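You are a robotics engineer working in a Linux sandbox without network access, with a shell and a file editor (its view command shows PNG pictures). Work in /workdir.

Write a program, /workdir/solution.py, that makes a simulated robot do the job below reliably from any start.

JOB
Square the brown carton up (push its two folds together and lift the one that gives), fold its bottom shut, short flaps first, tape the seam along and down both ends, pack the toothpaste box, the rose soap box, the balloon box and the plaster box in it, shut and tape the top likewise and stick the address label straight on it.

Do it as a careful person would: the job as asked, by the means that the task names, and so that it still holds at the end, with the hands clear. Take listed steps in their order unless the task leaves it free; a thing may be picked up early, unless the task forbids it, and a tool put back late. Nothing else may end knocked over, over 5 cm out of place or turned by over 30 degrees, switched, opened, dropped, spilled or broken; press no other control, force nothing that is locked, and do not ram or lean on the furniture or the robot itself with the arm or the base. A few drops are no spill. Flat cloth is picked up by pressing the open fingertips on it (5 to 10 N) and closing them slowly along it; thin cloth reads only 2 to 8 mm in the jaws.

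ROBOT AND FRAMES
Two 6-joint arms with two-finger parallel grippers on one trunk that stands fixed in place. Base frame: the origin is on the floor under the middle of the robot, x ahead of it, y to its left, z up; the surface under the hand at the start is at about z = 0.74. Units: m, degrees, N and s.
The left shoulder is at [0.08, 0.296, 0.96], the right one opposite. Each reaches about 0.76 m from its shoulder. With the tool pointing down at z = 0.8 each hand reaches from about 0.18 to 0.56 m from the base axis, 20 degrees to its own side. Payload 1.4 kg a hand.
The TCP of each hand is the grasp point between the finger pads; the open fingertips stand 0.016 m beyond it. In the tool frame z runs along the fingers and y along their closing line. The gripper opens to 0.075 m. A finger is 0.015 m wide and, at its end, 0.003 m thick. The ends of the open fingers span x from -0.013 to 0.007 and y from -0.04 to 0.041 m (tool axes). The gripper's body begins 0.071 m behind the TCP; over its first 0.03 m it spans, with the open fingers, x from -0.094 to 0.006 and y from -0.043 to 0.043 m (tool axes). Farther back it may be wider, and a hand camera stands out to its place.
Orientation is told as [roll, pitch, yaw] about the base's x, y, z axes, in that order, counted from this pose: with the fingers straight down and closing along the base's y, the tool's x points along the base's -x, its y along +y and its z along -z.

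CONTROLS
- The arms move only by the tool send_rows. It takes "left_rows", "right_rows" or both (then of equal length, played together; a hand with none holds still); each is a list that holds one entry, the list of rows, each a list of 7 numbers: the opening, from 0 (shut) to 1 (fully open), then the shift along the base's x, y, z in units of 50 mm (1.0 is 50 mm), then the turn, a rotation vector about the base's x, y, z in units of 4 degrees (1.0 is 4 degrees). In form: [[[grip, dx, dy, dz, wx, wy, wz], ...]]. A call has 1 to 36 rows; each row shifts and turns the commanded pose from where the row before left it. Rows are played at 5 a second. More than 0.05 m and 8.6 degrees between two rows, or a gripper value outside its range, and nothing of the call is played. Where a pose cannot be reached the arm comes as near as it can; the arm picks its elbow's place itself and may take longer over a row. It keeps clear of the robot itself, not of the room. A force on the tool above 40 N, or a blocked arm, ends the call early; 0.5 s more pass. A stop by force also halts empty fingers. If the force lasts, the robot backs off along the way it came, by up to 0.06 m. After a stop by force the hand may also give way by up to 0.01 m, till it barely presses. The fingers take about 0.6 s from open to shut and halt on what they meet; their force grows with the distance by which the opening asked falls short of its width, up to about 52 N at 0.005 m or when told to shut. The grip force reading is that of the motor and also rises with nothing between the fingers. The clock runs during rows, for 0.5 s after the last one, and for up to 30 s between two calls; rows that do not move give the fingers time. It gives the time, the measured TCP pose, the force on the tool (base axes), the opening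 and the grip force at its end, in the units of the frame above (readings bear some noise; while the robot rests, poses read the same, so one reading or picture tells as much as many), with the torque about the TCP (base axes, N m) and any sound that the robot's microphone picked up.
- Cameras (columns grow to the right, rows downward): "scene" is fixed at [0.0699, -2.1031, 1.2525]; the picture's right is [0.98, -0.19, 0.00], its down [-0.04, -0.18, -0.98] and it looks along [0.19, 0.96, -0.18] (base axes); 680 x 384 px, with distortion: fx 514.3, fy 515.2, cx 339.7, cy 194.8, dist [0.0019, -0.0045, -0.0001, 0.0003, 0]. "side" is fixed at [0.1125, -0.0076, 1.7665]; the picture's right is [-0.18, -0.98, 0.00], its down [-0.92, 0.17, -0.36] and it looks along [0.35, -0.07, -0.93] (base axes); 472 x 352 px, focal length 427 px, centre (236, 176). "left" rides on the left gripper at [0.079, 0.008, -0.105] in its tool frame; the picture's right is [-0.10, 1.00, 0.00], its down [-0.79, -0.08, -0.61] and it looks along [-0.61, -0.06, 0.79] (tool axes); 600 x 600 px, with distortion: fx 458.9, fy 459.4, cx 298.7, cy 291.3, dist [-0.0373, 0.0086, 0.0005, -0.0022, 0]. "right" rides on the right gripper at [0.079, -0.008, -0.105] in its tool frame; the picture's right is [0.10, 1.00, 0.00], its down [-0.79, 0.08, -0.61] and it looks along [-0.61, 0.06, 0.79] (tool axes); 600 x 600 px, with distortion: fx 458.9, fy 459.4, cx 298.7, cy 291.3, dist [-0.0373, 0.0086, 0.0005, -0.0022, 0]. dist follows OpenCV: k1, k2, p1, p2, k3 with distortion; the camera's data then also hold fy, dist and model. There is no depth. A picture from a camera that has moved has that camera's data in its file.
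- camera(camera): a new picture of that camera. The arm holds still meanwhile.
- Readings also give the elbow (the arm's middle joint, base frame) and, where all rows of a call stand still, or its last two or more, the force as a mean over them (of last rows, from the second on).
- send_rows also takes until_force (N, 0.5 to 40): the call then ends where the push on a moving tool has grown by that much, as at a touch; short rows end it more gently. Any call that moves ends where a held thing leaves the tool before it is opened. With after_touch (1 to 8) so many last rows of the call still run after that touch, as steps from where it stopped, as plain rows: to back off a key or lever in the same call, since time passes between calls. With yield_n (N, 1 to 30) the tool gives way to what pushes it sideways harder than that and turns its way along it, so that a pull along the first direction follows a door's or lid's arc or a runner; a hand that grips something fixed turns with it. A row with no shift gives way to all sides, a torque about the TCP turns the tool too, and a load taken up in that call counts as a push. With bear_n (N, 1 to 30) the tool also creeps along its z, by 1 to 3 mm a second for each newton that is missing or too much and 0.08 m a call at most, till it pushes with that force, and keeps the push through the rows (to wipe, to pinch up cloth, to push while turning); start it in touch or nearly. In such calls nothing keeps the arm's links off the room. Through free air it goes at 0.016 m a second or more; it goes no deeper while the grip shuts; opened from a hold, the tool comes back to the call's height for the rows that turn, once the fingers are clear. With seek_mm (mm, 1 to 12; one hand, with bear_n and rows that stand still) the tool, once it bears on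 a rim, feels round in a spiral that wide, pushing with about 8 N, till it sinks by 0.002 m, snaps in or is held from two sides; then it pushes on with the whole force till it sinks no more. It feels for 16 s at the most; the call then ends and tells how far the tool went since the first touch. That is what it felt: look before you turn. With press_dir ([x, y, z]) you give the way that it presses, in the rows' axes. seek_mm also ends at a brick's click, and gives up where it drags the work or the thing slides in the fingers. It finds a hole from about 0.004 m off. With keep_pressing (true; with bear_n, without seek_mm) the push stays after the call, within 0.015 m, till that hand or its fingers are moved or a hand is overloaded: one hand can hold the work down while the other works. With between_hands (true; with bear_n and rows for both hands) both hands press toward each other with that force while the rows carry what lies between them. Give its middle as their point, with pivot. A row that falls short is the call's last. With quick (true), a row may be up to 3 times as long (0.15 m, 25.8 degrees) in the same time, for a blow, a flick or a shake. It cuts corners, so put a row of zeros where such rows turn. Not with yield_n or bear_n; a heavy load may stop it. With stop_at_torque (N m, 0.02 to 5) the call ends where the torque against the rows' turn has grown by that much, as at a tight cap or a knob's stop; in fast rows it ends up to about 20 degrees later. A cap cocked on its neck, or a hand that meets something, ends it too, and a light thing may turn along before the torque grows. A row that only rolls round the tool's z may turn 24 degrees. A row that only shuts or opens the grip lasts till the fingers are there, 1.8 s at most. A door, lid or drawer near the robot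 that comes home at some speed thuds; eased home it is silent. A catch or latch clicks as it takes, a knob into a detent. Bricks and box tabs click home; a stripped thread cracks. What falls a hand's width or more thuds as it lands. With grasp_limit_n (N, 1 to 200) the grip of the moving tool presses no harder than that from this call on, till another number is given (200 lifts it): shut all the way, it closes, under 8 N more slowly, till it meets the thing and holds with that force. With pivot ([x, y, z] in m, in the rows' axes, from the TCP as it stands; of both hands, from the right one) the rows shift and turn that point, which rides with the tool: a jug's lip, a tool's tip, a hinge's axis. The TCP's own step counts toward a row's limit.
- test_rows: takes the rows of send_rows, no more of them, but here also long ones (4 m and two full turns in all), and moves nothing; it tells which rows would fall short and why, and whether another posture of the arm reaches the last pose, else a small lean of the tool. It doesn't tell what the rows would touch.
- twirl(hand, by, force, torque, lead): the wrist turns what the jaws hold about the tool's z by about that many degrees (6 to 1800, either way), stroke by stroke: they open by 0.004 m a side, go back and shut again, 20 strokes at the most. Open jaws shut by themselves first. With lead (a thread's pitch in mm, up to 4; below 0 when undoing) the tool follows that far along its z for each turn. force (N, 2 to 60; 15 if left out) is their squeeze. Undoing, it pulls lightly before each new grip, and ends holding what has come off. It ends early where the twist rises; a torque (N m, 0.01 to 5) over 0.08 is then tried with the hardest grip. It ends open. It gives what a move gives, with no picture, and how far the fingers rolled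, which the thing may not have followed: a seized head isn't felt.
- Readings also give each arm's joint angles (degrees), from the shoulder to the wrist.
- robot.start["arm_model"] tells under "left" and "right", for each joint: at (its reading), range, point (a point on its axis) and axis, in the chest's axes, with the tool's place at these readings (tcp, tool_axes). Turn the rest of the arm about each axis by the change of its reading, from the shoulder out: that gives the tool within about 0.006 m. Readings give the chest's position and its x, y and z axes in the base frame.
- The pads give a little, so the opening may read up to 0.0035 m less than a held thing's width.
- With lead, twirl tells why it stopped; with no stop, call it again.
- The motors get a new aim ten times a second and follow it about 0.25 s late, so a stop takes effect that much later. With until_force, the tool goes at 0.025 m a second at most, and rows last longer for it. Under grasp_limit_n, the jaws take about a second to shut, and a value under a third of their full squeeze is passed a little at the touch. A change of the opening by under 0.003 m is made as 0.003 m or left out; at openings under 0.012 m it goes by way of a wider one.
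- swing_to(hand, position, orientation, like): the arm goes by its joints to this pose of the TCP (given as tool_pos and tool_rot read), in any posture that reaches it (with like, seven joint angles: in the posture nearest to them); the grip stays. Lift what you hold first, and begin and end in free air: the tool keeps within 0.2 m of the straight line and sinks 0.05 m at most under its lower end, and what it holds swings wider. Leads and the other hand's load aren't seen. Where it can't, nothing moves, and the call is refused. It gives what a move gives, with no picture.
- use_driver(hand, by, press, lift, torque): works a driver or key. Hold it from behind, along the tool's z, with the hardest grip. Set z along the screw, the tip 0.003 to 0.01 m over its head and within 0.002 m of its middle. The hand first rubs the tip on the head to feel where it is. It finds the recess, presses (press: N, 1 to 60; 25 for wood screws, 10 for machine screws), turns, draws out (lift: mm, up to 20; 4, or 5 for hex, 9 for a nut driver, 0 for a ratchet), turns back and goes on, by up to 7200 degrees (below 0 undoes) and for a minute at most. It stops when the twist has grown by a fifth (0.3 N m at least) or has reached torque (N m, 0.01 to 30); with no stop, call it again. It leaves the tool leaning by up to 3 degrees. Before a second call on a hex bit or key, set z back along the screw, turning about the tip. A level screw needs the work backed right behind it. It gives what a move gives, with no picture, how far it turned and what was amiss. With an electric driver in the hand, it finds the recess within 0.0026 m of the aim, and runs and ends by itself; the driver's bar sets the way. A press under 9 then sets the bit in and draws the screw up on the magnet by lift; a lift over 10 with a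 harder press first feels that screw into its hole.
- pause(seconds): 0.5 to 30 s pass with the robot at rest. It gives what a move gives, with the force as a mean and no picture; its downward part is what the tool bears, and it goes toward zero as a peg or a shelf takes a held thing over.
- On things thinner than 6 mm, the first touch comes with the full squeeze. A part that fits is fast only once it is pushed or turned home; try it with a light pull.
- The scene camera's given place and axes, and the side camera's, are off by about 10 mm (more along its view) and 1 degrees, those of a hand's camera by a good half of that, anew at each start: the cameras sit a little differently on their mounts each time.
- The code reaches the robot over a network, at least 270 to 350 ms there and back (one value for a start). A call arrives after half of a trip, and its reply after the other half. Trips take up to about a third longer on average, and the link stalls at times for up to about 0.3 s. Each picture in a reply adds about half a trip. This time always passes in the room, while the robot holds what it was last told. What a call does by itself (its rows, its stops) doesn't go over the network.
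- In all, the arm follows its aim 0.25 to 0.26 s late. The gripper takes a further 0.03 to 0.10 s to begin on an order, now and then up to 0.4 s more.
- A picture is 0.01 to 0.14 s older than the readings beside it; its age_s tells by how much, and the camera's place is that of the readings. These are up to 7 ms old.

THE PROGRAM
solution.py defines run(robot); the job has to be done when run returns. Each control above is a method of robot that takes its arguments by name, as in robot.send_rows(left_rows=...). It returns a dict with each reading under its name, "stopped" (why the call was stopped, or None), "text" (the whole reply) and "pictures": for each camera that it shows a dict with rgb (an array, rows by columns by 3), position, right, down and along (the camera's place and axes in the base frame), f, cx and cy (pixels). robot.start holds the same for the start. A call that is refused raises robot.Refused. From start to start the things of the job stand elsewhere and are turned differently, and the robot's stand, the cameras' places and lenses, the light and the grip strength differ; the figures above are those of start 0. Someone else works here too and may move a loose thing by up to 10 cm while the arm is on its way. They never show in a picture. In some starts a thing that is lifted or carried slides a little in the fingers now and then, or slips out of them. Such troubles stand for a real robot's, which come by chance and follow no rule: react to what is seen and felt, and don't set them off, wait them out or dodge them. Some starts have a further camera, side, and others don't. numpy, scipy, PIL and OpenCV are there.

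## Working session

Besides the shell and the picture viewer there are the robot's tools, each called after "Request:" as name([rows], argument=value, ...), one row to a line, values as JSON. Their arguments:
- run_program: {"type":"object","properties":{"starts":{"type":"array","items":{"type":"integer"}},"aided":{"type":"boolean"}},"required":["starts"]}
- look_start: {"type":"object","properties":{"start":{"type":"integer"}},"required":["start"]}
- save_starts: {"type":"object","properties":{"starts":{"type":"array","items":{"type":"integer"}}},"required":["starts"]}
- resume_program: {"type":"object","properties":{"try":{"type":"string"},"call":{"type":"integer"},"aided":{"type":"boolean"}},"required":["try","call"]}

Start 0 reads:
clock: 0.0
left_tool_pos: [0.3132, 0.2416, 1.0173]
left_tool_rot: [0.2, -0.1, 0.0]
left_force: [-0.5, -0.5, 0.6]
left_wrist_torque: [-0.02, -0.02, -0.01]
left_gripper_width: 0.0749
left_finger_force: 0.0
left_joint angles: [11.3, 7.2, 0.0, 88.3, 84.4, 90.3, 11.3]
left_elbow: [0.1118, 0.2898, 1.2221]
right_tool_pos: [0.2835, -0.4263, 0.955]
right_tool_rot: [-0.6, 0.0, -0.2]
right_force: [1.0, -1.3, 0.0]
right_wrist_torque: [-0.01, 0.0, -0.01]
right_gripper_width: 0.0749
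right_finger_force: 0.0
right_joint angles: [-25.0, 5.3, 0.0, 104.7, 69.8, 90.5, -24.8]
right_elbow: [0.1001, -0.3192, 1.223]
chest position: [0.0002, 0.0, 0.96]
chest axes: [[1.0, 0.0, 0.0], [0.0, 1.0, 0.0], [0.0, 0.0, 1.0]]
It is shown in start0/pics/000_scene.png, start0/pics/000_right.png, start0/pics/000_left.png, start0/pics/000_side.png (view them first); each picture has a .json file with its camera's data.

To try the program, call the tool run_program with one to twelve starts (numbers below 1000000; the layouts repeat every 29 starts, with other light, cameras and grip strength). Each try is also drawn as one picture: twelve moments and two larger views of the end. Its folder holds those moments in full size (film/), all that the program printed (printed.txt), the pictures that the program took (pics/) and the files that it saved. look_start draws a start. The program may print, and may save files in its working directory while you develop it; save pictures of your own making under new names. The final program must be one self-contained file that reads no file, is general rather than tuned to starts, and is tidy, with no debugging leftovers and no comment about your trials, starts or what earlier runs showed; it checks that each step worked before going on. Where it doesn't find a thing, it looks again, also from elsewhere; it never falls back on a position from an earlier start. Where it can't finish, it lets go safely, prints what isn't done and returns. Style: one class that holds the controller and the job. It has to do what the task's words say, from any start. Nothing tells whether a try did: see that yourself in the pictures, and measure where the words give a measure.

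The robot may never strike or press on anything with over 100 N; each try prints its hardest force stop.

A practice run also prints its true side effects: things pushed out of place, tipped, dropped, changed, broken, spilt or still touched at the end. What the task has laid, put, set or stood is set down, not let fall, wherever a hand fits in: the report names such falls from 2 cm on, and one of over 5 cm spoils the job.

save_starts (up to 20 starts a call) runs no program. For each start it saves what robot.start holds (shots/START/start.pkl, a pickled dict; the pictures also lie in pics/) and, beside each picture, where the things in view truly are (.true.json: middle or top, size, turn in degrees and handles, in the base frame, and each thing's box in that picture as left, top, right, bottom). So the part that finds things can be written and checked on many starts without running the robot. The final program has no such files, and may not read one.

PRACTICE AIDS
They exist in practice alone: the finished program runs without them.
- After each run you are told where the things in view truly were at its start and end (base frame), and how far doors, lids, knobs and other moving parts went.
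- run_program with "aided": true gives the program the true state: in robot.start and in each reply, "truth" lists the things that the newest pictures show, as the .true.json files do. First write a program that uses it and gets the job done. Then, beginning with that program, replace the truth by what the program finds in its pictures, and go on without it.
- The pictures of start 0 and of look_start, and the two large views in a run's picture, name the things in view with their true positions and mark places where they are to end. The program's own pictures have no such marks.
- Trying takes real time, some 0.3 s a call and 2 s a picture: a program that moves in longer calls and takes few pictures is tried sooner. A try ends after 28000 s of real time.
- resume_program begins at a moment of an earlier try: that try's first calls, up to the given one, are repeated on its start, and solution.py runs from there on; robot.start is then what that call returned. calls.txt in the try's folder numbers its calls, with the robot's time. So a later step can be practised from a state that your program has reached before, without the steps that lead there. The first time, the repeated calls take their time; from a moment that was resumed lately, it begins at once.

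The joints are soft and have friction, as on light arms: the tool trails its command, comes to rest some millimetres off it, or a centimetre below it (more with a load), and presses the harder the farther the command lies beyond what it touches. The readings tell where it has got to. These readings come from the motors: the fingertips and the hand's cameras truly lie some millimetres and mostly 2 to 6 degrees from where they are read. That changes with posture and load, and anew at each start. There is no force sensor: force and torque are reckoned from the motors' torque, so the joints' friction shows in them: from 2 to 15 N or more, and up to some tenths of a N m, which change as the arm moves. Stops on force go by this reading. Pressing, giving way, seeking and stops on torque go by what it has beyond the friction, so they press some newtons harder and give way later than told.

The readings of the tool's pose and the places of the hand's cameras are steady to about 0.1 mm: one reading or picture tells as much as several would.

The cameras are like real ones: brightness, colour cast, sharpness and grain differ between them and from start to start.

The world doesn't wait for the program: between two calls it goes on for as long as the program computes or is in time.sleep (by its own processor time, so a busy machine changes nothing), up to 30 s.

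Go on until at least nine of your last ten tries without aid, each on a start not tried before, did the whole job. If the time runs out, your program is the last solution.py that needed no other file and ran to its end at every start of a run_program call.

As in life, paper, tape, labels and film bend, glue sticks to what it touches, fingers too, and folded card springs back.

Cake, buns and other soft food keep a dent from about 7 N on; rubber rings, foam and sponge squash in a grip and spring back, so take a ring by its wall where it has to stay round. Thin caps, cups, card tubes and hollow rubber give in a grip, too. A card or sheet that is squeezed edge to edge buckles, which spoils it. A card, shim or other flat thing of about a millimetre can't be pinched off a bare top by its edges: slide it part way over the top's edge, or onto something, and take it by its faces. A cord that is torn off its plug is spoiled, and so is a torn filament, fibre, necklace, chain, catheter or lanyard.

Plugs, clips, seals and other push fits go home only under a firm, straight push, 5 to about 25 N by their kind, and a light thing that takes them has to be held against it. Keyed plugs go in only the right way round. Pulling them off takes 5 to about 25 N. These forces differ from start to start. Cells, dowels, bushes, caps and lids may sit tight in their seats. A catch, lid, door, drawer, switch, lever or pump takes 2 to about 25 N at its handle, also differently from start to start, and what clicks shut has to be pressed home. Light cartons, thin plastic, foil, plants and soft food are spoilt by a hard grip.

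```bash
cd /workdir; ls -laR . | head -50; nproc; free -g; python3 -c "import numpy, scipy, cv2, PIL; print(numpy.__version__, scipy.__version__, cv2.__version__, PIL.__version__)"; python3 --version
```

```text
.:
total 16
drwxr-xr-x  4 agent agent 4096 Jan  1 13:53 .
drwxr-xr-x 22 root  root  4096 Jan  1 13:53 ..
drwxr-xr-x  2 agent agent 4096 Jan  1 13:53 pics
drwxr-xr-x  3 agent agent 4096 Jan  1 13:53 start0

./pics:
total 8
drwxr-xr-x 2 agent agent 4096 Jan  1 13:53 .
drwxr-xr-x 4 agent agent 4096 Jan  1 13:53 ..

./start0:
total 12
drwxr-xr-x 3 agent agent 4096 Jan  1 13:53 .
drwxr-xr-x 4 agent agent 4096 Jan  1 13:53 ..
drwxr-xr-x 2 agent agent 4096 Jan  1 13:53 pics

./start0/pics:
total 1532
drwxr-xr-x 2 agent agent   4096 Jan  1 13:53 .
drwxr-xr-x 3 agent agent   4096 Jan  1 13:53 ..
-rw-r--r-- 1 agent agent    278 Jan  1  1970 000_left.json
-rw-r--r-- 1 agent agent 495448 Jan  1  1970 000_left.png
-rw-r--r-- 1 agent agent    278 Jan  1  1970 000_right.json
-rw-r--r-- 1 agent agent 420150 Jan  1  1970 000_right.png
-rw-r--r-- 1 agent agent    278 Jan  1  1970 000_scene.json
-rw-r--r-- 1 agent agent 329015 Jan  1  1970 000_scene.png
-rw-r--r-- 1 agent agent    198 Jan  1  1970 000_side.json
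-rw-r--r-- 1 agent agent 291233 Jan  1  1970 000_side.png
2
               total        used        free      shared  buff/cache   available
Mem:               3           0           3           0           0           3
Swap:              0           0           0
2.3.5 1.16.1 4.12.0 12.3.0
Python 3.13.15
```

View /workdir/start0/pics/000_scene.png

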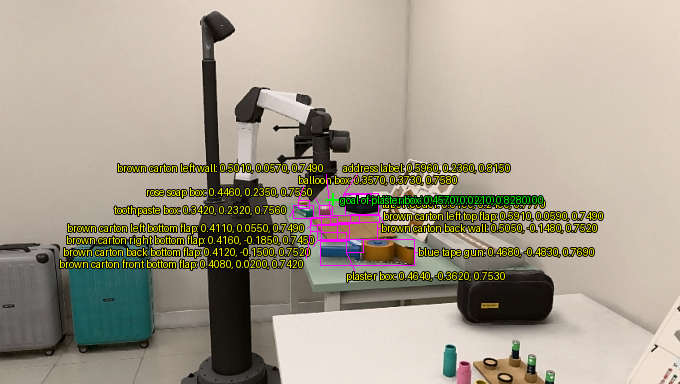

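View /workdir/start0/pics/000_side.png

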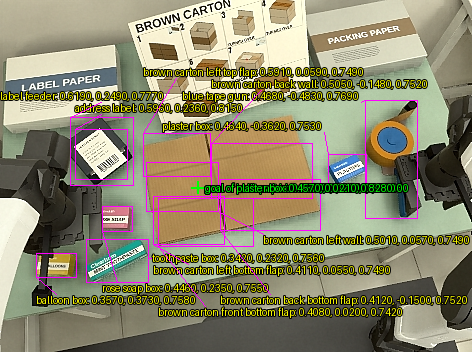

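View /workdir/start0/pics/000_left.png

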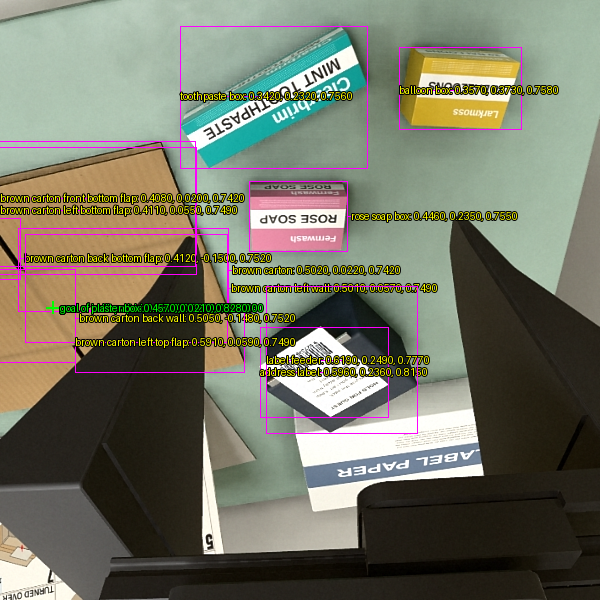

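View /workdir/start0/pics/000_right.png

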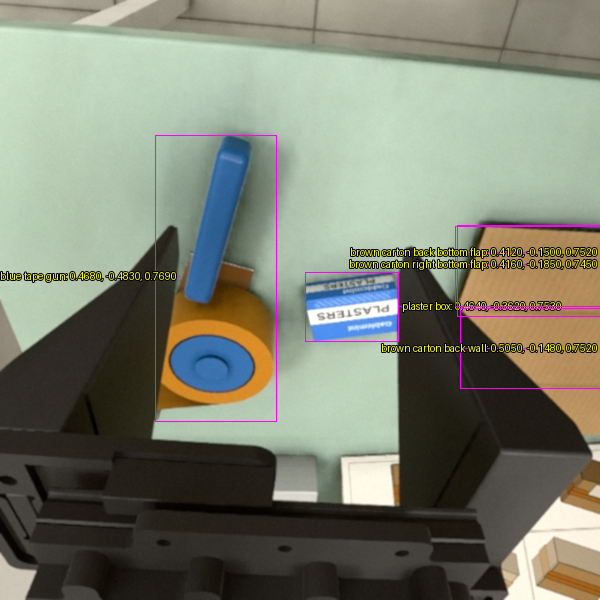

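Request:
save_starts(starts=[0,1,2,3,4,5,6,7,8,9,10,11,12,13,14,15,16,17,18,19])

```text
shots/0: start.pkl, pics/000_scene.true.json, pics/000_right.true.json, pics/000_left.true.json, pics/000_side.true.json
shots/1: start.pkl, pics/000_scene.true.json, pics/000_right.true.json, pics/000_left.true.json, pics/000_side.true.json
shots/2: start.pkl, pics/000_scene.true.json, pics/000_right.true.json, pics/000_left.true.json, pics/000_side.true.json
shots/3: start.pkl, pics/000_scene.true.json, pics/000_right.true.json, pics/000_left.true.json, pics/000_side.true.json
shots/4: start.pkl, pics/000_scene.true.json, pics/000_right.true.json, pics/000_left.true.json, pics/000_side.true.json
shots/5: start.pkl, pics/000_scene.true.json, pics/000_right.true.json, pics/000_left.true.json, pics/000_side.true.json
shots/6: start.pkl, pics/000_scene.true.json, pics/000_right.true.json, pics/000_left.true.json, pics/000_side.true.json
shots/7: start.pkl, pics/000_scene.true.json, pics/000_right.true.json, pics/000_left.true.json, pics/000_side.true.json
shots/8: start.pkl, pics/000_scene.true.json, pics/000_right.true.json, pics/000_left.true.json, pics/000_side.true.json
shots/9: start.pkl, pics/000_scene.true.json, pics/000_right.true.json, pics/000_left.true.json, pics/000_side.true.json
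shots/10: start.pkl, pics/000_scene.true.json, pics/000_right.true.json, pics/000_left.true.json, pics/000_side.true.json
shots/11: start.pkl, pics/000_scene.true.json, pics/000_right.true.json, pics/000_left.true.json, pics/000_side.true.json
shots/12: start.pkl, pics/000_scene.true.json, pics/000_right.true.json, pics/000_left.true.json, pics/000_side.true.json
shots/13: start.pkl, pics/000_scene.true.json, pics/000_right.true.json, pics/000_left.true.json, pics/000_side.true.json
shots/14: start.pkl, pics/000_scene.true.json, pics/000_right.true.json, pics/000_left.true.json, pics/000_side.true.json
shots/15: start.pkl, pics/000_scene.true.json, pics/000_right.true.json, pics/000_left.true.json, pics/000_side.true.json
shots/16: start.pkl, pics/000_scene.true.json, pics/000_right.true.json, pics/000_left.true.json, pics/000_side.true.json
shots/17: start.pkl, pics/000_scene.true.json, pics/000_right.true.json, pics/000_left.true.json, pics/000_side.true.json
shots/18: start.pkl, pics/000_scene.true.json, pics/000_right.true.json, pics/000_left.true.json, pics/000_side.true.json
shots/19: start.pkl, pics/000_scene.true.json, pics/000_right.true.json, pics/000_left.true.json, pics/000_side.true.json
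```

```bash
cd /workdir; cat start0/pics/*.json
```

```text
{"position": [0.2341, 0.2483, 1.1221], "right": [0.0972, 0.9953, 0.0055], "down": [0.7864, -0.0802, 0.6126], "along": [0.6101, -0.0551, -0.7904], "f": 458.9, "cx": 298.7, "cy": 291.3, "fy": 459.4, "dist": [-0.0373, 0.0086, 0.0005, -0.0022, 0], "model": "radial", "age_s": 0.028}{"position": [0.2047, -0.4333, 1.0609], "right": [-0.0943, 0.9955, -0.0089], "down": [0.7882, 0.0801, 0.6102], "along": [0.6081, 0.0506, -0.7922], "f": 458.9, "cx": 298.7, "cy": 291.3, "fy": 459.4, "dist": [-0.0373, 0.0086, 0.0005, -0.0022, 0], "model": "radial", "age_s": 0.03}{"position": [0.0699, -2.1031, 1.2525], "right": [0.9811, -0.1936, 0.0], "down": [-0.0357, -0.1809, -0.9829], "along": [0.1903, 0.9643, -0.1844], "f": 514.3, "cx": 339.7, "cy": 194.8, "fy": 515.2, "dist": [0.0019, -0.0045, -0.0001, 0.0003, 0], "model": "radial", "age_s": 0.074}{"position": [0.1125, -0.0076, 1.7665], "right": [-0.1834, -0.983, 0.0], "down": [-0.9175, 0.1712, -0.3589], "along": [0.3528, -0.0658, -0.9334], "f": 427.0, "cx": 236.0, "cy": 176.0, "age_s": 0.06}
```

Request:
save_starts(starts=[20,21,22,23,24,25,26,27,28,29,30,31])

```text
shots/20: start.pkl, pics/000_scene.true.json, pics/000_right.true.json, pics/000_left.true.json, pics/000_side.true.json
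shots/21: start.pkl, pics/000_scene.true.json, pics/000_right.true.json, pics/000_left.true.json, pics/000_side.true.json
shots/22: start.pkl, pics/000_scene.true.json, pics/000_right.true.json, pics/000_left.true.json, pics/000_side.true.json
shots/23: start.pkl, pics/000_scene.true.json, pics/000_right.true.json, pics/000_left.true.json, pics/000_side.true.json
shots/24: start.pkl, pics/000_scene.true.json, pics/000_right.true.json, pics/000_left.true.json, pics/000_side.true.json
shots/25: start.pkl, pics/000_scene.true.json, pics/000_right.true.json, pics/000_left.true.json, pics/000_side.true.json
shots/26: start.pkl, pics/000_scene.true.json, pics/000_right.true.json, pics/000_left.true.json, pics/000_side.true.json
shots/27: start.pkl, pics/000_scene.true.json, pics/000_right.true.json, pics/000_left.true.json, pics/000_side.true.json
shots/28: start.pkl, pics/000_scene.true.json, pics/000_right.true.json, pics/000_left.true.json, pics/000_side.true.json
shots/29: start.pkl, pics/000_scene.true.json, pics/000_right.true.json, pics/000_left.true.json, pics/000_side.true.json
shots/30: start.pkl, pics/000_scene.true.json, pics/000_right.true.json, pics/000_left.true.json, pics/000_side.true.json
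shots/31: start.pkl, pics/000_scene.true.json, pics/000_right.true.json, pics/000_left.true.json, pics/000_side.true.json
```

```bash
cd /workdir; ls -R shots/0; python3 -c "
import json,pickle
for c in ['side','left','right','scene']:
    print(c); 
    d=json.load(open(f'shots/0/pics/000_{c}.true.json'))
    if isinstance(d,dict):
        for k,v in d.items():
            if isinstance(v,list):
                for x in v: print('  ',k,x)
            else: print(k,v)
    else:
        for x in d: print(x)
s=pickle.load(open('shots/0/start.pkl','rb'))
for k,v in s.items():
    if k=='pictures': print(k,{a:list(b.keys()) for a,b in v.items()})
    else: print(k,v)
"
```

```text
shots/0:
pics
start.pkl

shots/0/pics:
000_left.json
000_left.png
000_left.true.json
000_right.json
000_right.png
000_right.true.json
000_scene.json
000_scene.png
000_scene.true.json
000_side.json
000_side.png
000_side.true.json
side
time_s 0.0
   things {'name': 'brown carton', 'centre': [0.502, 0.022, 0.742], 'size': [0.24, 0.101, 0.004], 'yaw': -89.0, 'tilt': 0, 'foot_top_z': [0.74, 0.743]}
   things {'name': 'toothpaste box', 'centre': [0.342, 0.232, 0.756], 'size': [0.135, 0.038, 0.032], 'yaw': -73.0, 'tilt': 0, 'foot_top_z': [0.74, 0.772], 'box': [86, 239, 148, 282]}
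   things {'name': 'brown carton inside', 'top': [0.457, 0.021, 0.828], 'size': [0.228, 0.158], 'yaw': -89.0}
   things {'name': 'rose soap box', 'centre': [0.446, 0.235, 0.755], 'size': [0.082, 0.054, 0.03], 'yaw': -101.0, 'tilt': 0, 'foot_top_z': [0.74, 0.77], 'box': [102, 206, 132, 231]}
   things {'name': 'balloon box', 'centre': [0.357, 0.373, 0.758], 'size': [0.072, 0.048, 0.036], 'yaw': -102.0, 'tilt': 0, 'foot_top_z': [0.74, 0.776], 'box': [36, 253, 76, 277]}
   things {'name': 'plaster box', 'centre': [0.464, -0.362, 0.753], 'size': [0.078, 0.05, 0.026], 'yaw': -76.0, 'tilt': 0, 'foot_top_z': [0.74, 0.766], 'box': [328, 154, 366, 186]}
   things {'name': 'address label', 'centre': [0.596, 0.236, 0.815], 'size': [0.076, 0.114, 0.0], 'yaw': -59.0, 'tilt': 0, 'foot_top_z': [0.814, 0.816], 'box': [75, 129, 127, 179]}
   things {'name': 'blue tape gun', 'centre': [0.468, -0.483, 0.769], 'size': [0.307, 0.125, 0.058], 'yaw': -14.0, 'tilt': 0, 'foot_top_z': [0.74, 0.798], 'handles': [[0.373, -0.478, 0.769]], 'box': [365, 100, 417, 218]}
   things {'name': 'brown carton left bottom flap', 'centre': [0.411, 0.055, 0.749], 'handles': [[0.377, 0.027, 0.75]], 'moves': 'turns', 'axis': [0.02, -1.0, 0.03], 'pivot': [0.454, 0.056, 0.749], 'now': 0.0, 'shut_open': [90.0, 0.0], 'box': [153, 196, 224, 244]}
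   things {'name': 'brown carton right bottom flap', 'centre': [0.416, -0.185, 0.745], 'handles': [[0.381, -0.158, 0.744]], 'moves': 'turns', 'axis': [-0.02, 1.0, -0.03], 'pivot': [0.46, -0.184, 0.745], 'now': -0.0, 'shut_open': [90.0, 0.0]}
   things {'name': 'brown carton back bottom flap', 'centre': [0.412, -0.15, 0.752], 'handles': [[0.378, -0.19, 0.752]], 'moves': 'turns', 'axis': [0.02, -1.0, 0.0], 'pivot': [0.455, -0.149, 0.752], 'now': 0.0, 'shut_open': [90.0, 0.0], 'box': [220, 179, 320, 230]}
   things {'name': 'brown carton front bottom flap', 'centre': [0.408, 0.02, 0.742], 'handles': [[0.372, 0.058, 0.742]], 'moves': 'turns', 'axis': [-0.02, 1.0, 0.0], 'pivot': [0.451, 0.021, 0.742], 'now': 0.0, 'shut_open': [90.0, 0.0], 'box': [158, 198, 253, 246]}
   things {'name': 'brown carton left wall', 'centre': [0.501, 0.057, 0.749], 'moves': 'turns', 'axis': [-1.0, -0.02, 0.0], 'pivot': [0.503, -0.028, 0.75], 'now': 2.0, 'shut_open': [90.0, 0.0], 'box': [146, 162, 218, 211]}
   things {'name': 'label feeder', 'centre': [0.619, 0.249, 0.777], 'size': [0.12, 0.118, 0.075], 'yaw': -59.0, 'tilt': 0, 'foot_top_z': [0.74, 0.815], 'box': [70, 117, 133, 185]}
   things {'name': 'brown carton back wall', 'centre': [0.505, -0.148, 0.752], 'moves': 'turns', 'axis': [-1.0, -0.02, 0.0], 'pivot': [0.508, -0.268, 0.75], 'now': 178.0, 'shut_open': [90.0, 0.0], 'box': [211, 143, 312, 198]}
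   things {'name': 'brown carton left top flap', 'centre': [0.591, 0.059, 0.749], 'handles': [[0.625, 0.06, 0.749]], 'moves': 'turns', 'axis': [-0.02, 1.0, -0.03], 'pivot': [0.548, 0.058, 0.749], 'now': 0.0, 'shut_open': [90.0, 0.0], 'box': [143, 133, 210, 176]}
left
time_s 0.0
   things {'name': 'brown carton', 'centre': [0.502, 0.022, 0.742], 'size': [0.24, 0.101, 0.004], 'yaw': -89.0, 'tilt': 0, 'foot_top_z': [0.74, 0.743], 'box': [18, 228, 228, 311]}
   things {'name': 'toothpaste box', 'centre': [0.342, 0.232, 0.756], 'size': [0.135, 0.038, 0.032], 'yaw': -73.0, 'tilt': 0, 'foot_top_z': [0.74, 0.772], 'box': [180, 26, 367, 168]}
   things {'name': 'brown carton inside', 'top': [0.457, 0.021, 0.828], 'size': [0.228, 0.158], 'yaw': -89.0}
   things {'name': 'rose soap box', 'centre': [0.446, 0.235, 0.755], 'size': [0.082, 0.054, 0.03], 'yaw': -101.0, 'tilt': 0, 'foot_top_z': [0.74, 0.77], 'box': [249, 181, 347, 251]}
   things {'name': 'balloon box', 'centre': [0.357, 0.373, 0.758], 'size': [0.072, 0.048, 0.036], 'yaw': -102.0, 'tilt': 0, 'foot_top_z': [0.74, 0.776], 'box': [399, 47, 521, 129]}
   things {'name': 'plaster box', 'centre': [0.464, -0.362, 0.753], 'size': [0.078, 0.05, 0.026], 'yaw': -76.0, 'tilt': 0, 'foot_top_z': [0.74, 0.766]}
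   things {'name': 'address label', 'centre': [0.596, 0.236, 0.815], 'size': [0.076, 0.114, 0.0], 'yaw': -59.0, 'tilt': 0, 'foot_top_z': [0.814, 0.816], 'box': [260, 327, 388, 417]}
   things {'name': 'blue tape gun', 'centre': [0.468, -0.483, 0.769], 'size': [0.307, 0.125, 0.058], 'yaw': -14.0, 'tilt': 0, 'foot_top_z': [0.74, 0.798], 'handles': [[0.373, -0.478, 0.769]]}
   things {'name': 'brown carton left bottom flap', 'centre': [0.411, 0.055, 0.749], 'handles': [[0.377, 0.027, 0.75]], 'moves': 'turns', 'axis': [0.02, -1.0, 0.03], 'pivot': [0.454, 0.056, 0.749], 'now': 0.0, 'shut_open': [90.0, 0.0], 'box': [-17, 147, 196, 274]}
   things {'name': 'brown carton right bottom flap', 'centre': [0.416, -0.185, 0.745], 'handles': [[0.381, -0.158, 0.744]], 'moves': 'turns', 'axis': [-0.02, 1.0, -0.03], 'pivot': [0.46, -0.184, 0.745], 'now': -0.0, 'shut_open': [90.0, 0.0]}
   things {'name': 'brown carton back bottom flap', 'centre': [0.412, -0.15, 0.752], 'handles': [[0.378, -0.19, 0.752]], 'moves': 'turns', 'axis': [0.02, -1.0, 0.0], 'pivot': [0.455, -0.149, 0.752], 'now': 0.0, 'shut_open': [90.0, 0.0], 'box': [-17, 218, 20, 279]}
   things {'name': 'brown carton front bottom flap', 'centre': [0.408, 0.02, 0.742], 'handles': [[0.372, 0.058, 0.742]], 'moves': 'turns', 'axis': [-0.02, 1.0, 0.0], 'pivot': [0.451, 0.021, 0.742], 'now': 0.0, 'shut_open': [90.0, 0.0], 'box': [-17, 141, 195, 266]}
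   things {'name': 'brown carton left wall', 'centre': [0.501, 0.057, 0.749], 'moves': 'turns', 'axis': [-1.0, -0.02, 0.0], 'pivot': [0.503, -0.028, 0.75], 'now': 2.0, 'shut_open': [90.0, 0.0], 'box': [25, 234, 227, 342]}
   things {'name': 'label feeder', 'centre': [0.619, 0.249, 0.777], 'size': [0.12, 0.118, 0.075], 'yaw': -59.0, 'tilt': 0, 'foot_top_z': [0.74, 0.815], 'box': [266, 286, 417, 433]}
   things {'name': 'brown carton back wall', 'centre': [0.505, -0.148, 0.752], 'moves': 'turns', 'axis': [-1.0, -0.02, 0.0], 'pivot': [0.508, -0.268, 0.75], 'now': 178.0, 'shut_open': [90.0, 0.0], 'box': [-17, 269, 75, 362]}
   things {'name': 'brown carton left top flap', 'centre': [0.591, 0.059, 0.749], 'handles': [[0.625, 0.06, 0.749]], 'moves': 'turns', 'axis': [-0.02, 1.0, -0.03], 'pivot': [0.548, 0.058, 0.749], 'now': 0.0, 'shut_open': [90.0, 0.0], 'box': [75, 310, 244, 372]}
right
time_s 0.0
   things {'name': 'brown carton', 'centre': [0.502, 0.022, 0.742], 'size': [0.24, 0.101, 0.004], 'yaw': -89.0, 'tilt': 0, 'foot_top_z': [0.74, 0.743]}
   things {'name': 'toothpaste box', 'centre': [0.342, 0.232, 0.756], 'size': [0.135, 0.038, 0.032], 'yaw': -73.0, 'tilt': 0, 'foot_top_z': [0.74, 0.772]}
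   things {'name': 'brown carton inside', 'top': [0.457, 0.021, 0.828], 'size': [0.228, 0.158], 'yaw': -89.0}
   things {'name': 'rose soap box', 'centre': [0.446, 0.235, 0.755], 'size': [0.082, 0.054, 0.03], 'yaw': -101.0, 'tilt': 0, 'foot_top_z': [0.74, 0.77]}
   things {'name': 'balloon box', 'centre': [0.357, 0.373, 0.758], 'size': [0.072, 0.048, 0.036], 'yaw': -102.0, 'tilt': 0, 'foot_top_z': [0.74, 0.776]}
   things {'name': 'plaster box', 'centre': [0.464, -0.362, 0.753], 'size': [0.078, 0.05, 0.026], 'yaw': -76.0, 'tilt': 0, 'foot_top_z': [0.74, 0.766], 'box': [305, 272, 398, 341]}
   things {'name': 'address label', 'centre': [0.596, 0.236, 0.815], 'size': [0.076, 0.114, 0.0], 'yaw': -59.0, 'tilt': 0, 'foot_top_z': [0.814, 0.816]}
   things {'name': 'blue tape gun', 'centre': [0.468, -0.483, 0.769], 'size': [0.307, 0.125, 0.058], 'yaw': -14.0, 'tilt': 0, 'foot_top_z': [0.74, 0.798], 'handles': [[0.373, -0.478, 0.769]], 'box': [155, 135, 276, 421]}
   things {'name': 'brown carton left bottom flap', 'centre': [0.411, 0.055, 0.749], 'handles': [[0.377, 0.027, 0.75]], 'moves': 'turns', 'axis': [0.02, -1.0, 0.03], 'pivot': [0.454, 0.056, 0.749], 'now': 0.0, 'shut_open': [90.0, 0.0]}
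   things {'name': 'brown carton right bottom flap', 'centre': [0.416, -0.185, 0.745], 'handles': [[0.381, -0.158, 0.744]], 'moves': 'turns', 'axis': [-0.02, 1.0, -0.03], 'pivot': [0.46, -0.184, 0.745], 'now': -0.0, 'shut_open': [90.0, 0.0], 'box': [455, 226, 611, 306]}
   things {'name': 'brown carton back bottom flap', 'centre': [0.412, -0.15, 0.752], 'handles': [[0.378, -0.19, 0.752]], 'moves': 'turns', 'axis': [0.02, -1.0, 0.0], 'pivot': [0.455, -0.149, 0.752], 'now': 0.0, 'shut_open': [90.0, 0.0], 'box': [457, 225, 611, 316]}
   things {'name': 'brown carton front bottom flap', 'centre': [0.408, 0.02, 0.742], 'handles': [[0.372, 0.058, 0.742]], 'moves': 'turns', 'axis': [-0.02, 1.0, 0.0], 'pivot': [0.451, 0.021, 0.742], 'now': 0.0, 'shut_open': [90.0, 0.0]}
   things {'name': 'brown carton left wall', 'centre': [0.501, 0.057, 0.749], 'moves': 'turns', 'axis': [-1.0, -0.02, 0.0], 'pivot': [0.503, -0.028, 0.75], 'now': 2.0, 'shut_open': [90.0, 0.0]}
   things {'name': 'label feeder', 'centre': [0.619, 0.249, 0.777], 'size': [0.12, 0.118, 0.075], 'yaw': -59.0, 'tilt': 0, 'foot_top_z': [0.74, 0.815]}
   things {'name': 'brown carton back wall', 'centre': [0.505, -0.148, 0.752], 'moves': 'turns', 'axis': [-1.0, -0.02, 0.0], 'pivot': [0.508, -0.268, 0.75], 'now': 178.0, 'shut_open': [90.0, 0.0], 'box': [460, 308, 611, 388]}
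   things {'name': 'brown carton left top flap', 'centre': [0.591, 0.059, 0.749], 'handles': [[0.625, 0.06, 0.749]], 'moves': 'turns', 'axis': [-0.02, 1.0, -0.03], 'pivot': [0.548, 0.058, 0.749], 'now': 0.0, 'shut_open': [90.0, 0.0]}
scene
time_s 0.0
   things {'name': 'brown carton', 'centre': [0.502, 0.022, 0.742], 'size': [0.24, 0.101, 0.004], 'yaw': -89.0, 'tilt': 0, 'foot_top_z': [0.74, 0.743]}
   things {'name': 'toothpaste box', 'centre': [0.342, 0.232, 0.756], 'size': [0.135, 0.038, 0.032], 'yaw': -73.0, 'tilt': 0, 'foot_top_z': [0.74, 0.772], 'box': [293, 205, 313, 218]}
   things {'name': 'brown carton inside', 'top': [0.457, 0.021, 0.828], 'size': [0.228, 0.158], 'yaw': -89.0}
   things {'name': 'rose soap box', 'centre': [0.446, 0.235, 0.755], 'size': [0.082, 0.054, 0.03], 'yaw': -101.0, 'tilt': 0, 'foot_top_z': [0.74, 0.77], 'box': [319, 205, 332, 215]}
   things {'name': 'balloon box', 'centre': [0.357, 0.373, 0.758], 'size': [0.072, 0.048, 0.036], 'yaw': -102.0, 'tilt': 0, 'foot_top_z': [0.74, 0.776], 'box': [298, 200, 309, 208]}
   things {'name': 'plaster box', 'centre': [0.464, -0.362, 0.753], 'size': [0.078, 0.05, 0.026], 'yaw': -76.0, 'tilt': 0, 'foot_top_z': [0.74, 0.766], 'box': [346, 239, 363, 252]}
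   things {'name': 'address label', 'centre': [0.596, 0.236, 0.815], 'size': [0.076, 0.114, 0.0], 'yaw': -59.0, 'tilt': 0, 'foot_top_z': [0.814, 0.816], 'box': [343, 194, 371, 200]}
   things {'name': 'blue tape gun', 'centre': [0.468, -0.483, 0.769], 'size': [0.307, 0.125, 0.058], 'yaw': -14.0, 'tilt': 0, 'foot_top_z': [0.74, 0.798], 'handles': [[0.373, -0.478, 0.769]], 'box': [320, 239, 414, 265]}
   things {'name': 'brown carton left bottom flap', 'centre': [0.411, 0.055, 0.749], 'handles': [[0.377, 0.027, 0.75]], 'moves': 'turns', 'axis': [0.02, -1.0, 0.03], 'pivot': [0.454, 0.056, 0.749], 'now': 0.0, 'shut_open': [90.0, 0.0], 'box': [311, 217, 337, 225]}
   things {'name': 'brown carton right bottom flap', 'centre': [0.416, -0.185, 0.745], 'handles': [[0.381, -0.158, 0.744]], 'moves': 'turns', 'axis': [-0.02, 1.0, -0.03], 'pivot': [0.46, -0.184, 0.745], 'now': -0.0, 'shut_open': [90.0, 0.0], 'box': [321, 232, 346, 241]}
   things {'name': 'brown carton back bottom flap', 'centre': [0.412, -0.15, 0.752], 'handles': [[0.378, -0.19, 0.752]], 'moves': 'turns', 'axis': [0.02, -1.0, 0.0], 'pivot': [0.455, -0.149, 0.752], 'now': 0.0, 'shut_open': [90.0, 0.0], 'box': [317, 224, 349, 240]}
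   things {'name': 'brown carton front bottom flap', 'centre': [0.408, 0.02, 0.742], 'handles': [[0.372, 0.058, 0.742]], 'moves': 'turns', 'axis': [-0.02, 1.0, 0.0], 'pivot': [0.451, 0.021, 0.742], 'now': 0.0, 'shut_open': [90.0, 0.0], 'box': [310, 218, 321, 231]}
   things {'name': 'brown carton left wall', 'centre': [0.501, 0.057, 0.749], 'moves': 'turns', 'axis': [-1.0, -0.02, 0.0], 'pivot': [0.503, -0.028, 0.75], 'now': 2.0, 'shut_open': [90.0, 0.0], 'box': [330, 215, 359, 223]}
   things {'name': 'label feeder', 'centre': [0.619, 0.249, 0.777], 'size': [0.12, 0.118, 0.075], 'yaw': -59.0, 'tilt': 0, 'foot_top_z': [0.74, 0.815], 'box': [345, 193, 378, 215]}
   things {'name': 'brown carton back wall', 'centre': [0.505, -0.148, 0.752], 'moves': 'turns', 'axis': [-1.0, -0.02, 0.0], 'pivot': [0.508, -0.268, 0.75], 'now': 178.0, 'shut_open': [90.0, 0.0], 'box': [337, 222, 377, 239]}
   things {'name': 'brown carton left top flap', 'centre': [0.591, 0.059, 0.749], 'handles': [[0.625, 0.06, 0.749]], 'moves': 'turns', 'axis': [-0.02, 1.0, -0.03], 'pivot': [0.548, 0.058, 0.749], 'now': 0.0, 'shut_open': [90.0, 0.0], 'box': [350, 214, 379, 222]}
stopped None
text clock: 0.0
left_tool_pos: [0.3132, 0.2416, 1.0173]
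left_tool_rot: [0.2, -0.1, 0.0]
left_force: [-0.5, -0.5, 0.6]
left_wrist_torque: [-0.02, -0.02, -0.01]
left_gripper_width: 0.0749
left_finger_force: 0.0
left_joint angles: [11.3, 7.2, 0.0, 88.3, 84.4, 90.3, 11.3]
left_elbow: [0.1118, 0.2898, 1.2221]
right_tool_pos: [0.2835, -0.4263, 0.955]
right_tool_rot: [-0.6, 0.0, -0.2]
right_force: [1.0, -1.3, 0.0]
right_wrist_torque: [-0.01, 0.0, -0.01]
right_gripper_width: 0.0749
right_finger_force: 0.0
right_joint angles: [-25.0, 5.3, 0.0, 104.7, 69.8, 90.5, -24.8]
right_elbow: [0.1001, -0.3192, 1.223]
chest position: [0.0002, 0.0, 0.96]
chest axes: [[1.0, 0.0, 0.0], [0.0, 1.0, 0.0], [0.0, 0.0, 1.0]]
clock 0.0
left_tool_pos [0.3132, 0.2416, 1.0173]
left_tool_rot [0.2, -0.1, 0.0]
left_force [-0.5, -0.5, 0.6]
left_wrist_torque [-0.02, -0.02, -0.01]
left_gripper_width 0.0749
left_finger_force 0.0
left_joint angles [11.3, 7.2, 0.0, 88.3, 84.4, 90.3, 11.3]
left_elbow [0.1118, 0.2898, 1.2221]
right_tool_pos [0.2835, -0.4263, 0.955]
right_tool_rot [-0.6, 0.0, -0.2]
right_force [1.0, -1.3, 0.0]
right_wrist_torque [-0.01, 0.0, -0.01]
right_gripper_width 0.0749
right_finger_force 0.0
right_joint angles [-25.0, 5.3, 0.0, 104.7, 69.8, 90.5, -24.8]
right_elbow [0.1001, -0.3192, 1.223]
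chest position [0.0002, 0.0, 0.96]
chest axes [[1.0, 0.0, 0.0], [0.0, 1.0, 0.0], [0.0, 0.0, 1.0]]
pictures {'scene': ['position', 'right', 'down', 'along', 'f', 'cx', 'cy', 'fy', 'dist', 'model', 'age_s', 'rgb'], 'right': ['position', 'right', 'down', 'along', 'f', 'cx', 'cy', 'fy', 'dist', 'model', 'age_s', 'rgb'], 'left': ['position', 'right', 'down', 'along', 'f', 'cx', 'cy', 'fy', 'dist', 'model', 'age_s', 'rgb'], 'side': ['position', 'right', 'down', 'along', 'f', 'cx', 'cy', 'age_s', 'rgb']}
arm_model {'left': {'at': [11.28, 7.2, 0.0, 88.34, 84.4, 90.27, 11.25], 'range': [[-148.0, 173.0], [-88.0, 118.0], [0.0, 0.0], [2.0, 175.0], [-88.0, 88.0], [2.0, 178.0], [-118.0, 118.0]], 'point': [[0.06, 0.3, -0.0409], [0.0796, 0.2961, 0.0], [0.0796, 0.2961, 0.0], [0.1121, 0.2896, 0.2619], [0.3569, 0.2408, 0.298], [0.3957, 0.233, 0.224], [0.3571, 0.2409, 0.1887]], 'axis': [[0.0, 0.0, -1.0], [0.1956, 0.9807, 0.0], [0.0, 0.0, 0.0], [0.1956, 0.9807, 0.0], [0.1956, 0.9807, 0.0], [0.9807, -0.1956, 0.0011], [-0.002, -0.0043, 1.0]], 'slides': [False, False, False, False, False, False, False], 'tcp': [0.3133, 0.2415, 0.0576], 'tool_axes': [[-1.0, 0.0005, -0.002], [0.0005, 1.0, 0.0043], [0.002, 0.0043, -1.0]]}, 'right': {'at': [-24.99, 5.31, 0.0, 104.71, 69.79, 90.55, -24.75], 'range': [[-148.0, 173.0], [-88.0, 118.0], [0.0, 0.0], [2.0, 175.0], [-88.0, 88.0], [2.0, 178.0], [-118.0, 118.0]], 'point': [[0.06, -0.3, -0.0409], [0.0781, -0.3084, 0.0], [0.0781, -0.3084, 0.0], [0.1003, -0.3187, 0.2629], [0.3275, -0.4246, 0.2354], [0.3636, -0.4415, 0.1615], [0.3277, -0.4251, 0.1261]], 'axis': [[0.0, 0.0, 1.0], [0.4224, 0.9064, 0.0], [0.0, 0.0, 0.0], [0.4224, 0.9064, 0.0], [0.4224, 0.9064, 0.0], [-0.9064, 0.4224, -0.0035], [-0.0009, -0.0101, -0.9999]], 'slides': [False, False, False, False, False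, False, False], 'tcp': [0.2836, -0.4263, -0.0049], 'tool_axes': [[-1.0, 0.0041, 0.0009], [0.0041, 0.9999, -0.0101], [-0.0009, -0.0101, -0.9999]]}}
```

```bash
cd /workdir; mkdir -p tmp; python3 -c "
from PIL import Image
im=Image.open('shots/0/pics/000_side.png'); print(im.size)
im.resize((472*3,352*3),Image.LANCZOS).save('tmp/a.png')
W=Image.new('RGB',(472*4,352*3))
for i in range(12):
    W.paste(Image.open(f'shots/{i}/pics/000_side.png').resize((472,352)),(472*(i%4),352*(i//4)))
W.save('tmp/b.png')
"
```

```text
(472, 352)
```

View /workdir/tmp/a.png

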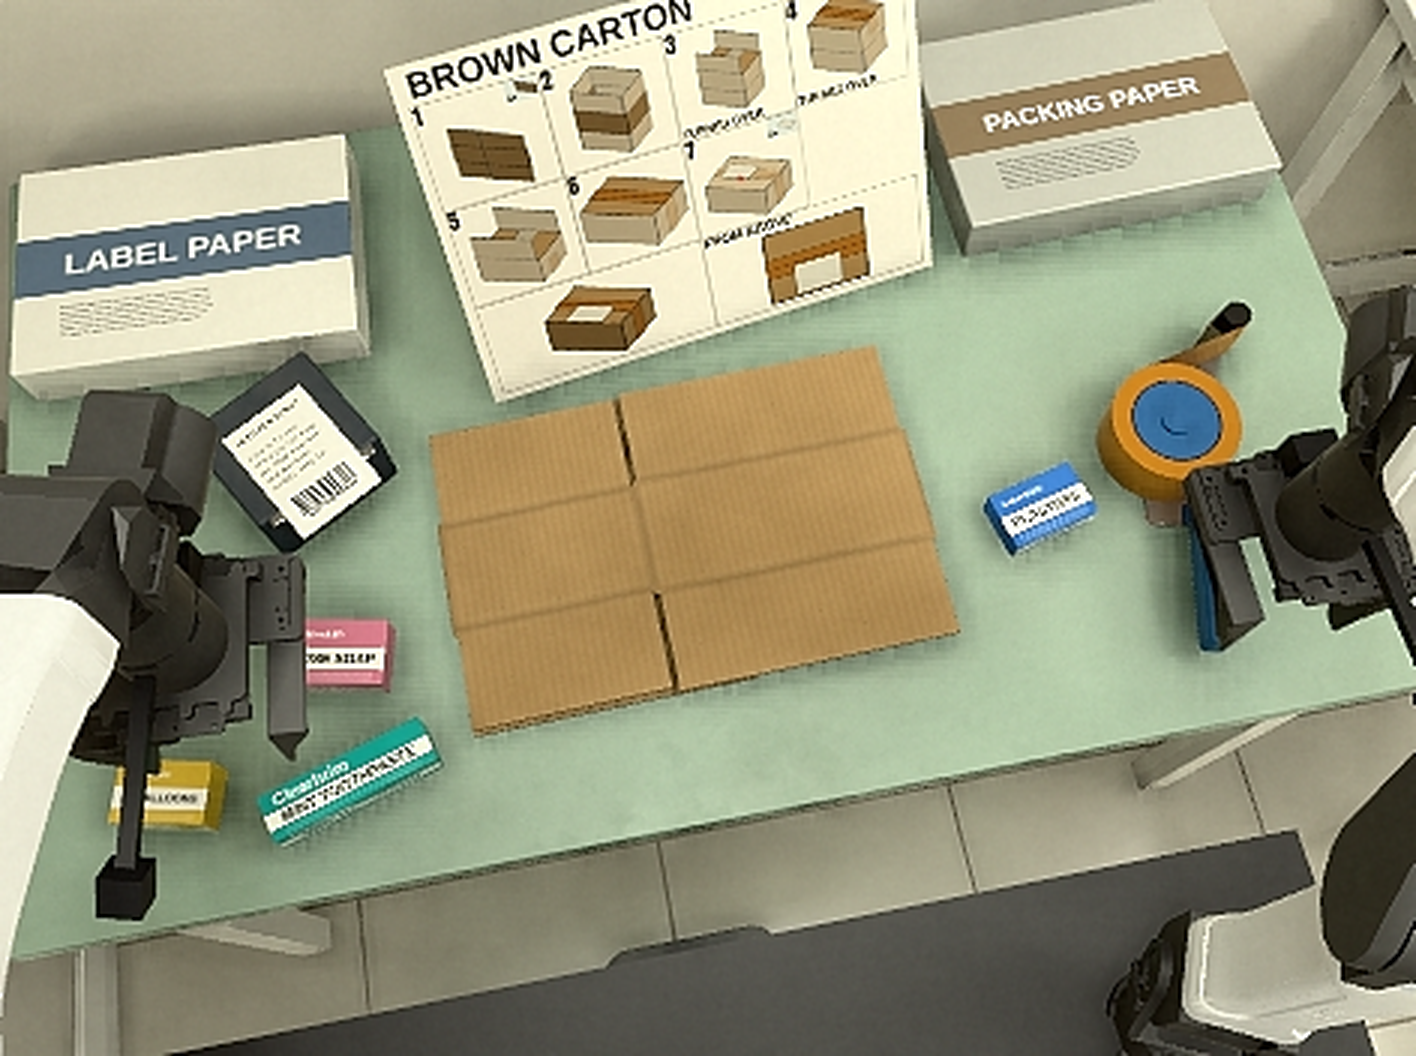

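View /workdir/tmp/b.png

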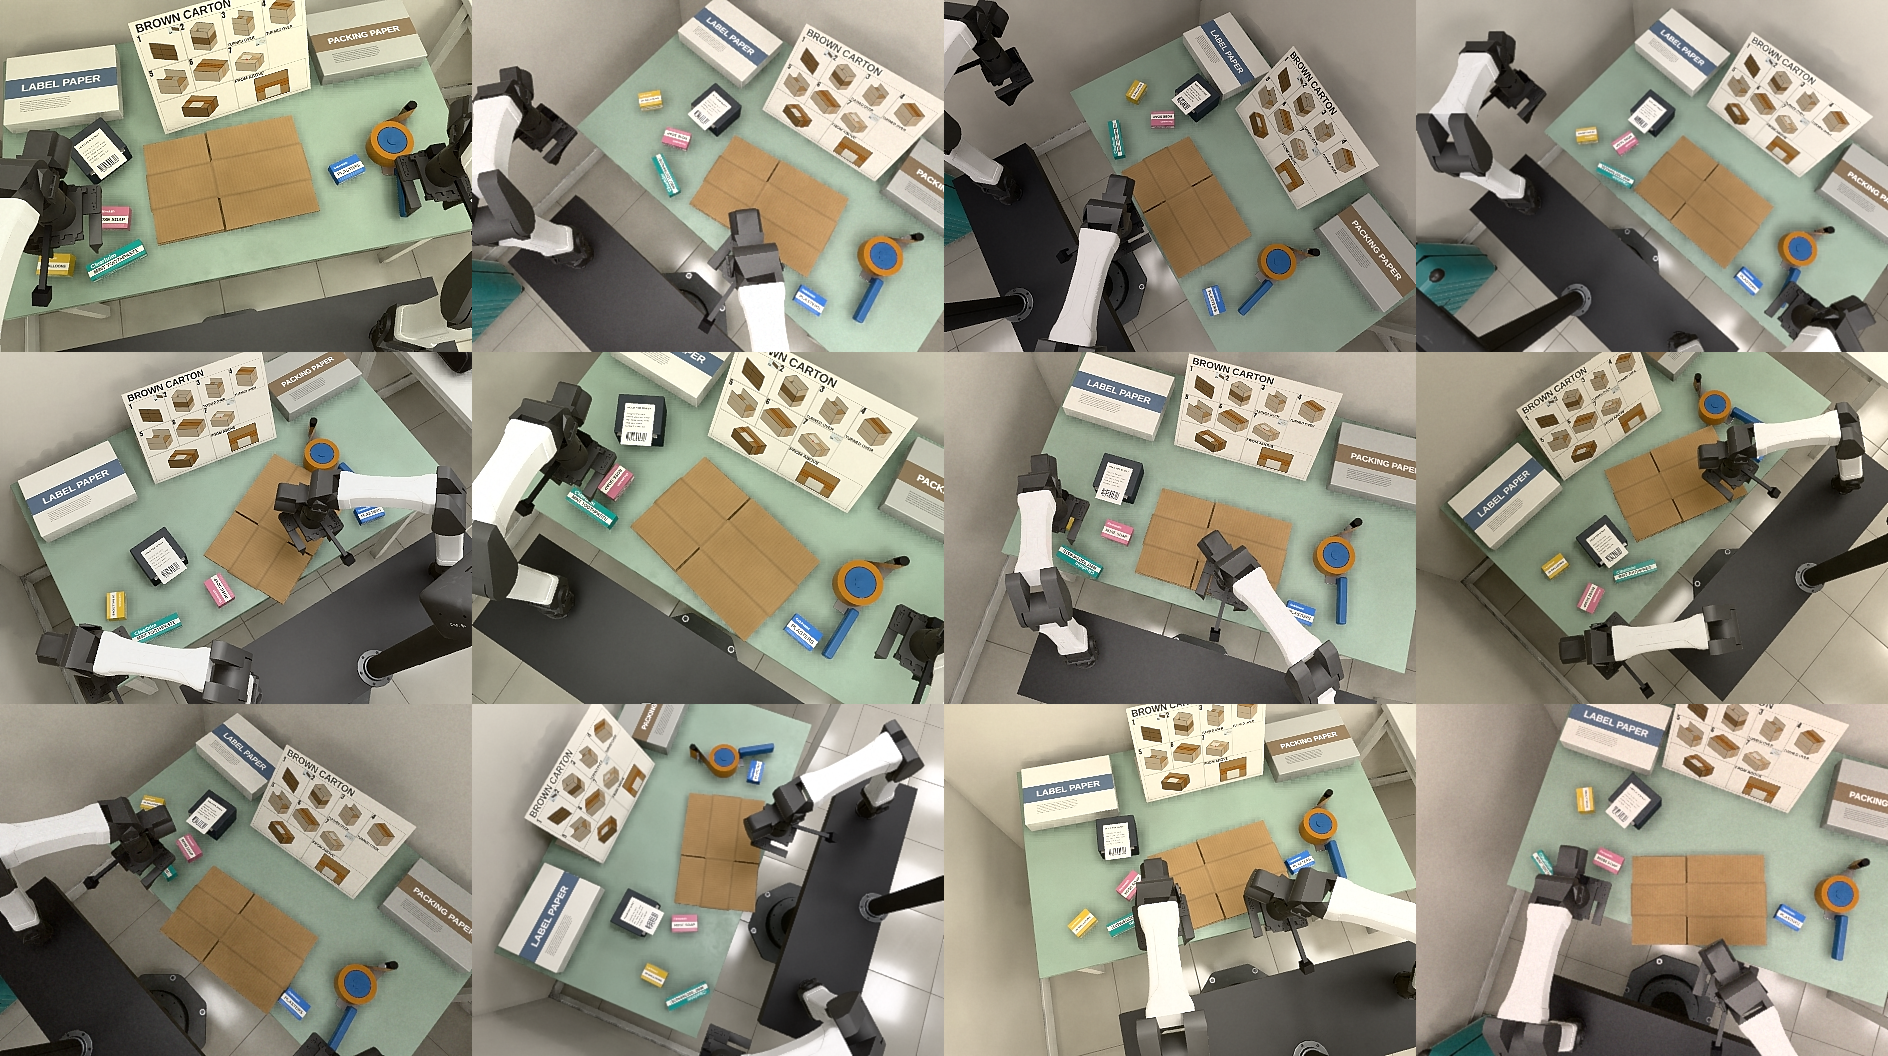

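```bash
cd /workdir; cat > tmp/tab.py <<'E'
import json,pickle
for i in range(32):
    T={}
    for c in ['side','left','right','scene']:
        try: d=json.load(open(f'shots/{i}/pics/000_{c}.true.json'))
        except: continue
        for t in d['things']: T.setdefault(t['name'],t)
    s=pickle.load(open(f'shots/{i}/start.pkl','rb'))
    def f(n):
        t=T.get(n)
        if not t: return 'none'
        return '%.3f %.3f %.3f y%4.0f'%(*t['centre'],t['yaw'])
    print(i,'C',f('brown carton'),T['brown carton']['size'],T['brown carton inside']['size'],'G',f('blue tape gun'),'F',f('label feeder'), list(s['pictures'].keys()))
    print('     T',f('toothpaste box'),'S',f('rose soap box'),'B',f('balloon box'),'P',f('plaster box'),'L',f('address label'))
E
python3 tmp/tab.py
```

```text
0 C 0.502 0.022 0.742 y -89 [0.24, 0.101, 0.004] [0.228, 0.158] G 0.468 -0.483 0.769 y -14 F 0.619 0.249 0.777 y -59 ['scene', 'right', 'left', 'side']
     T 0.342 0.232 0.756 y -73 S 0.446 0.235 0.755 y-101 B 0.357 0.373 0.758 y-102 P 0.464 -0.362 0.753 y -76 L 0.596 0.236 0.815 y -59
1 C 0.516 0.106 0.742 y -81 [0.24, 0.101, 0.004] [0.228, 0.158] G none F none ['scene', 'right', 'left', 'side']
     T 0.383 0.313 0.756 y  67 S 0.494 0.371 0.755 y 114 B 0.538 0.529 0.758 y -38 P 0.380 -0.240 0.753 y -81 L 0.617 0.338 0.815 y -95
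2 C 0.510 0.113 0.742 y -91 [0.24, 0.101, 0.004] [0.228, 0.158] G none F none ['scene', 'right', 'left', 'side']
     T 0.421 0.342 0.756 y  71 S 0.598 0.325 0.755 y 151 B 0.571 0.468 0.758 y  32 P 0.428 -0.280 0.753 y-104 L 0.713 0.321 0.815 y -80Traceback (most recent call last):
  File "/workdir/tmp/tab.py", line 13, in <module>
    print(i,'C',f('brown carton'),T['brown carton']['size'],T['brown carton inside']['size'],'G',f('blue tape gun'),'F',f('label feeder'), list(s['pictures'].keys()))
                                  ~^^^^^^^^^^^^^^^^
KeyError: 'brown carton'
```

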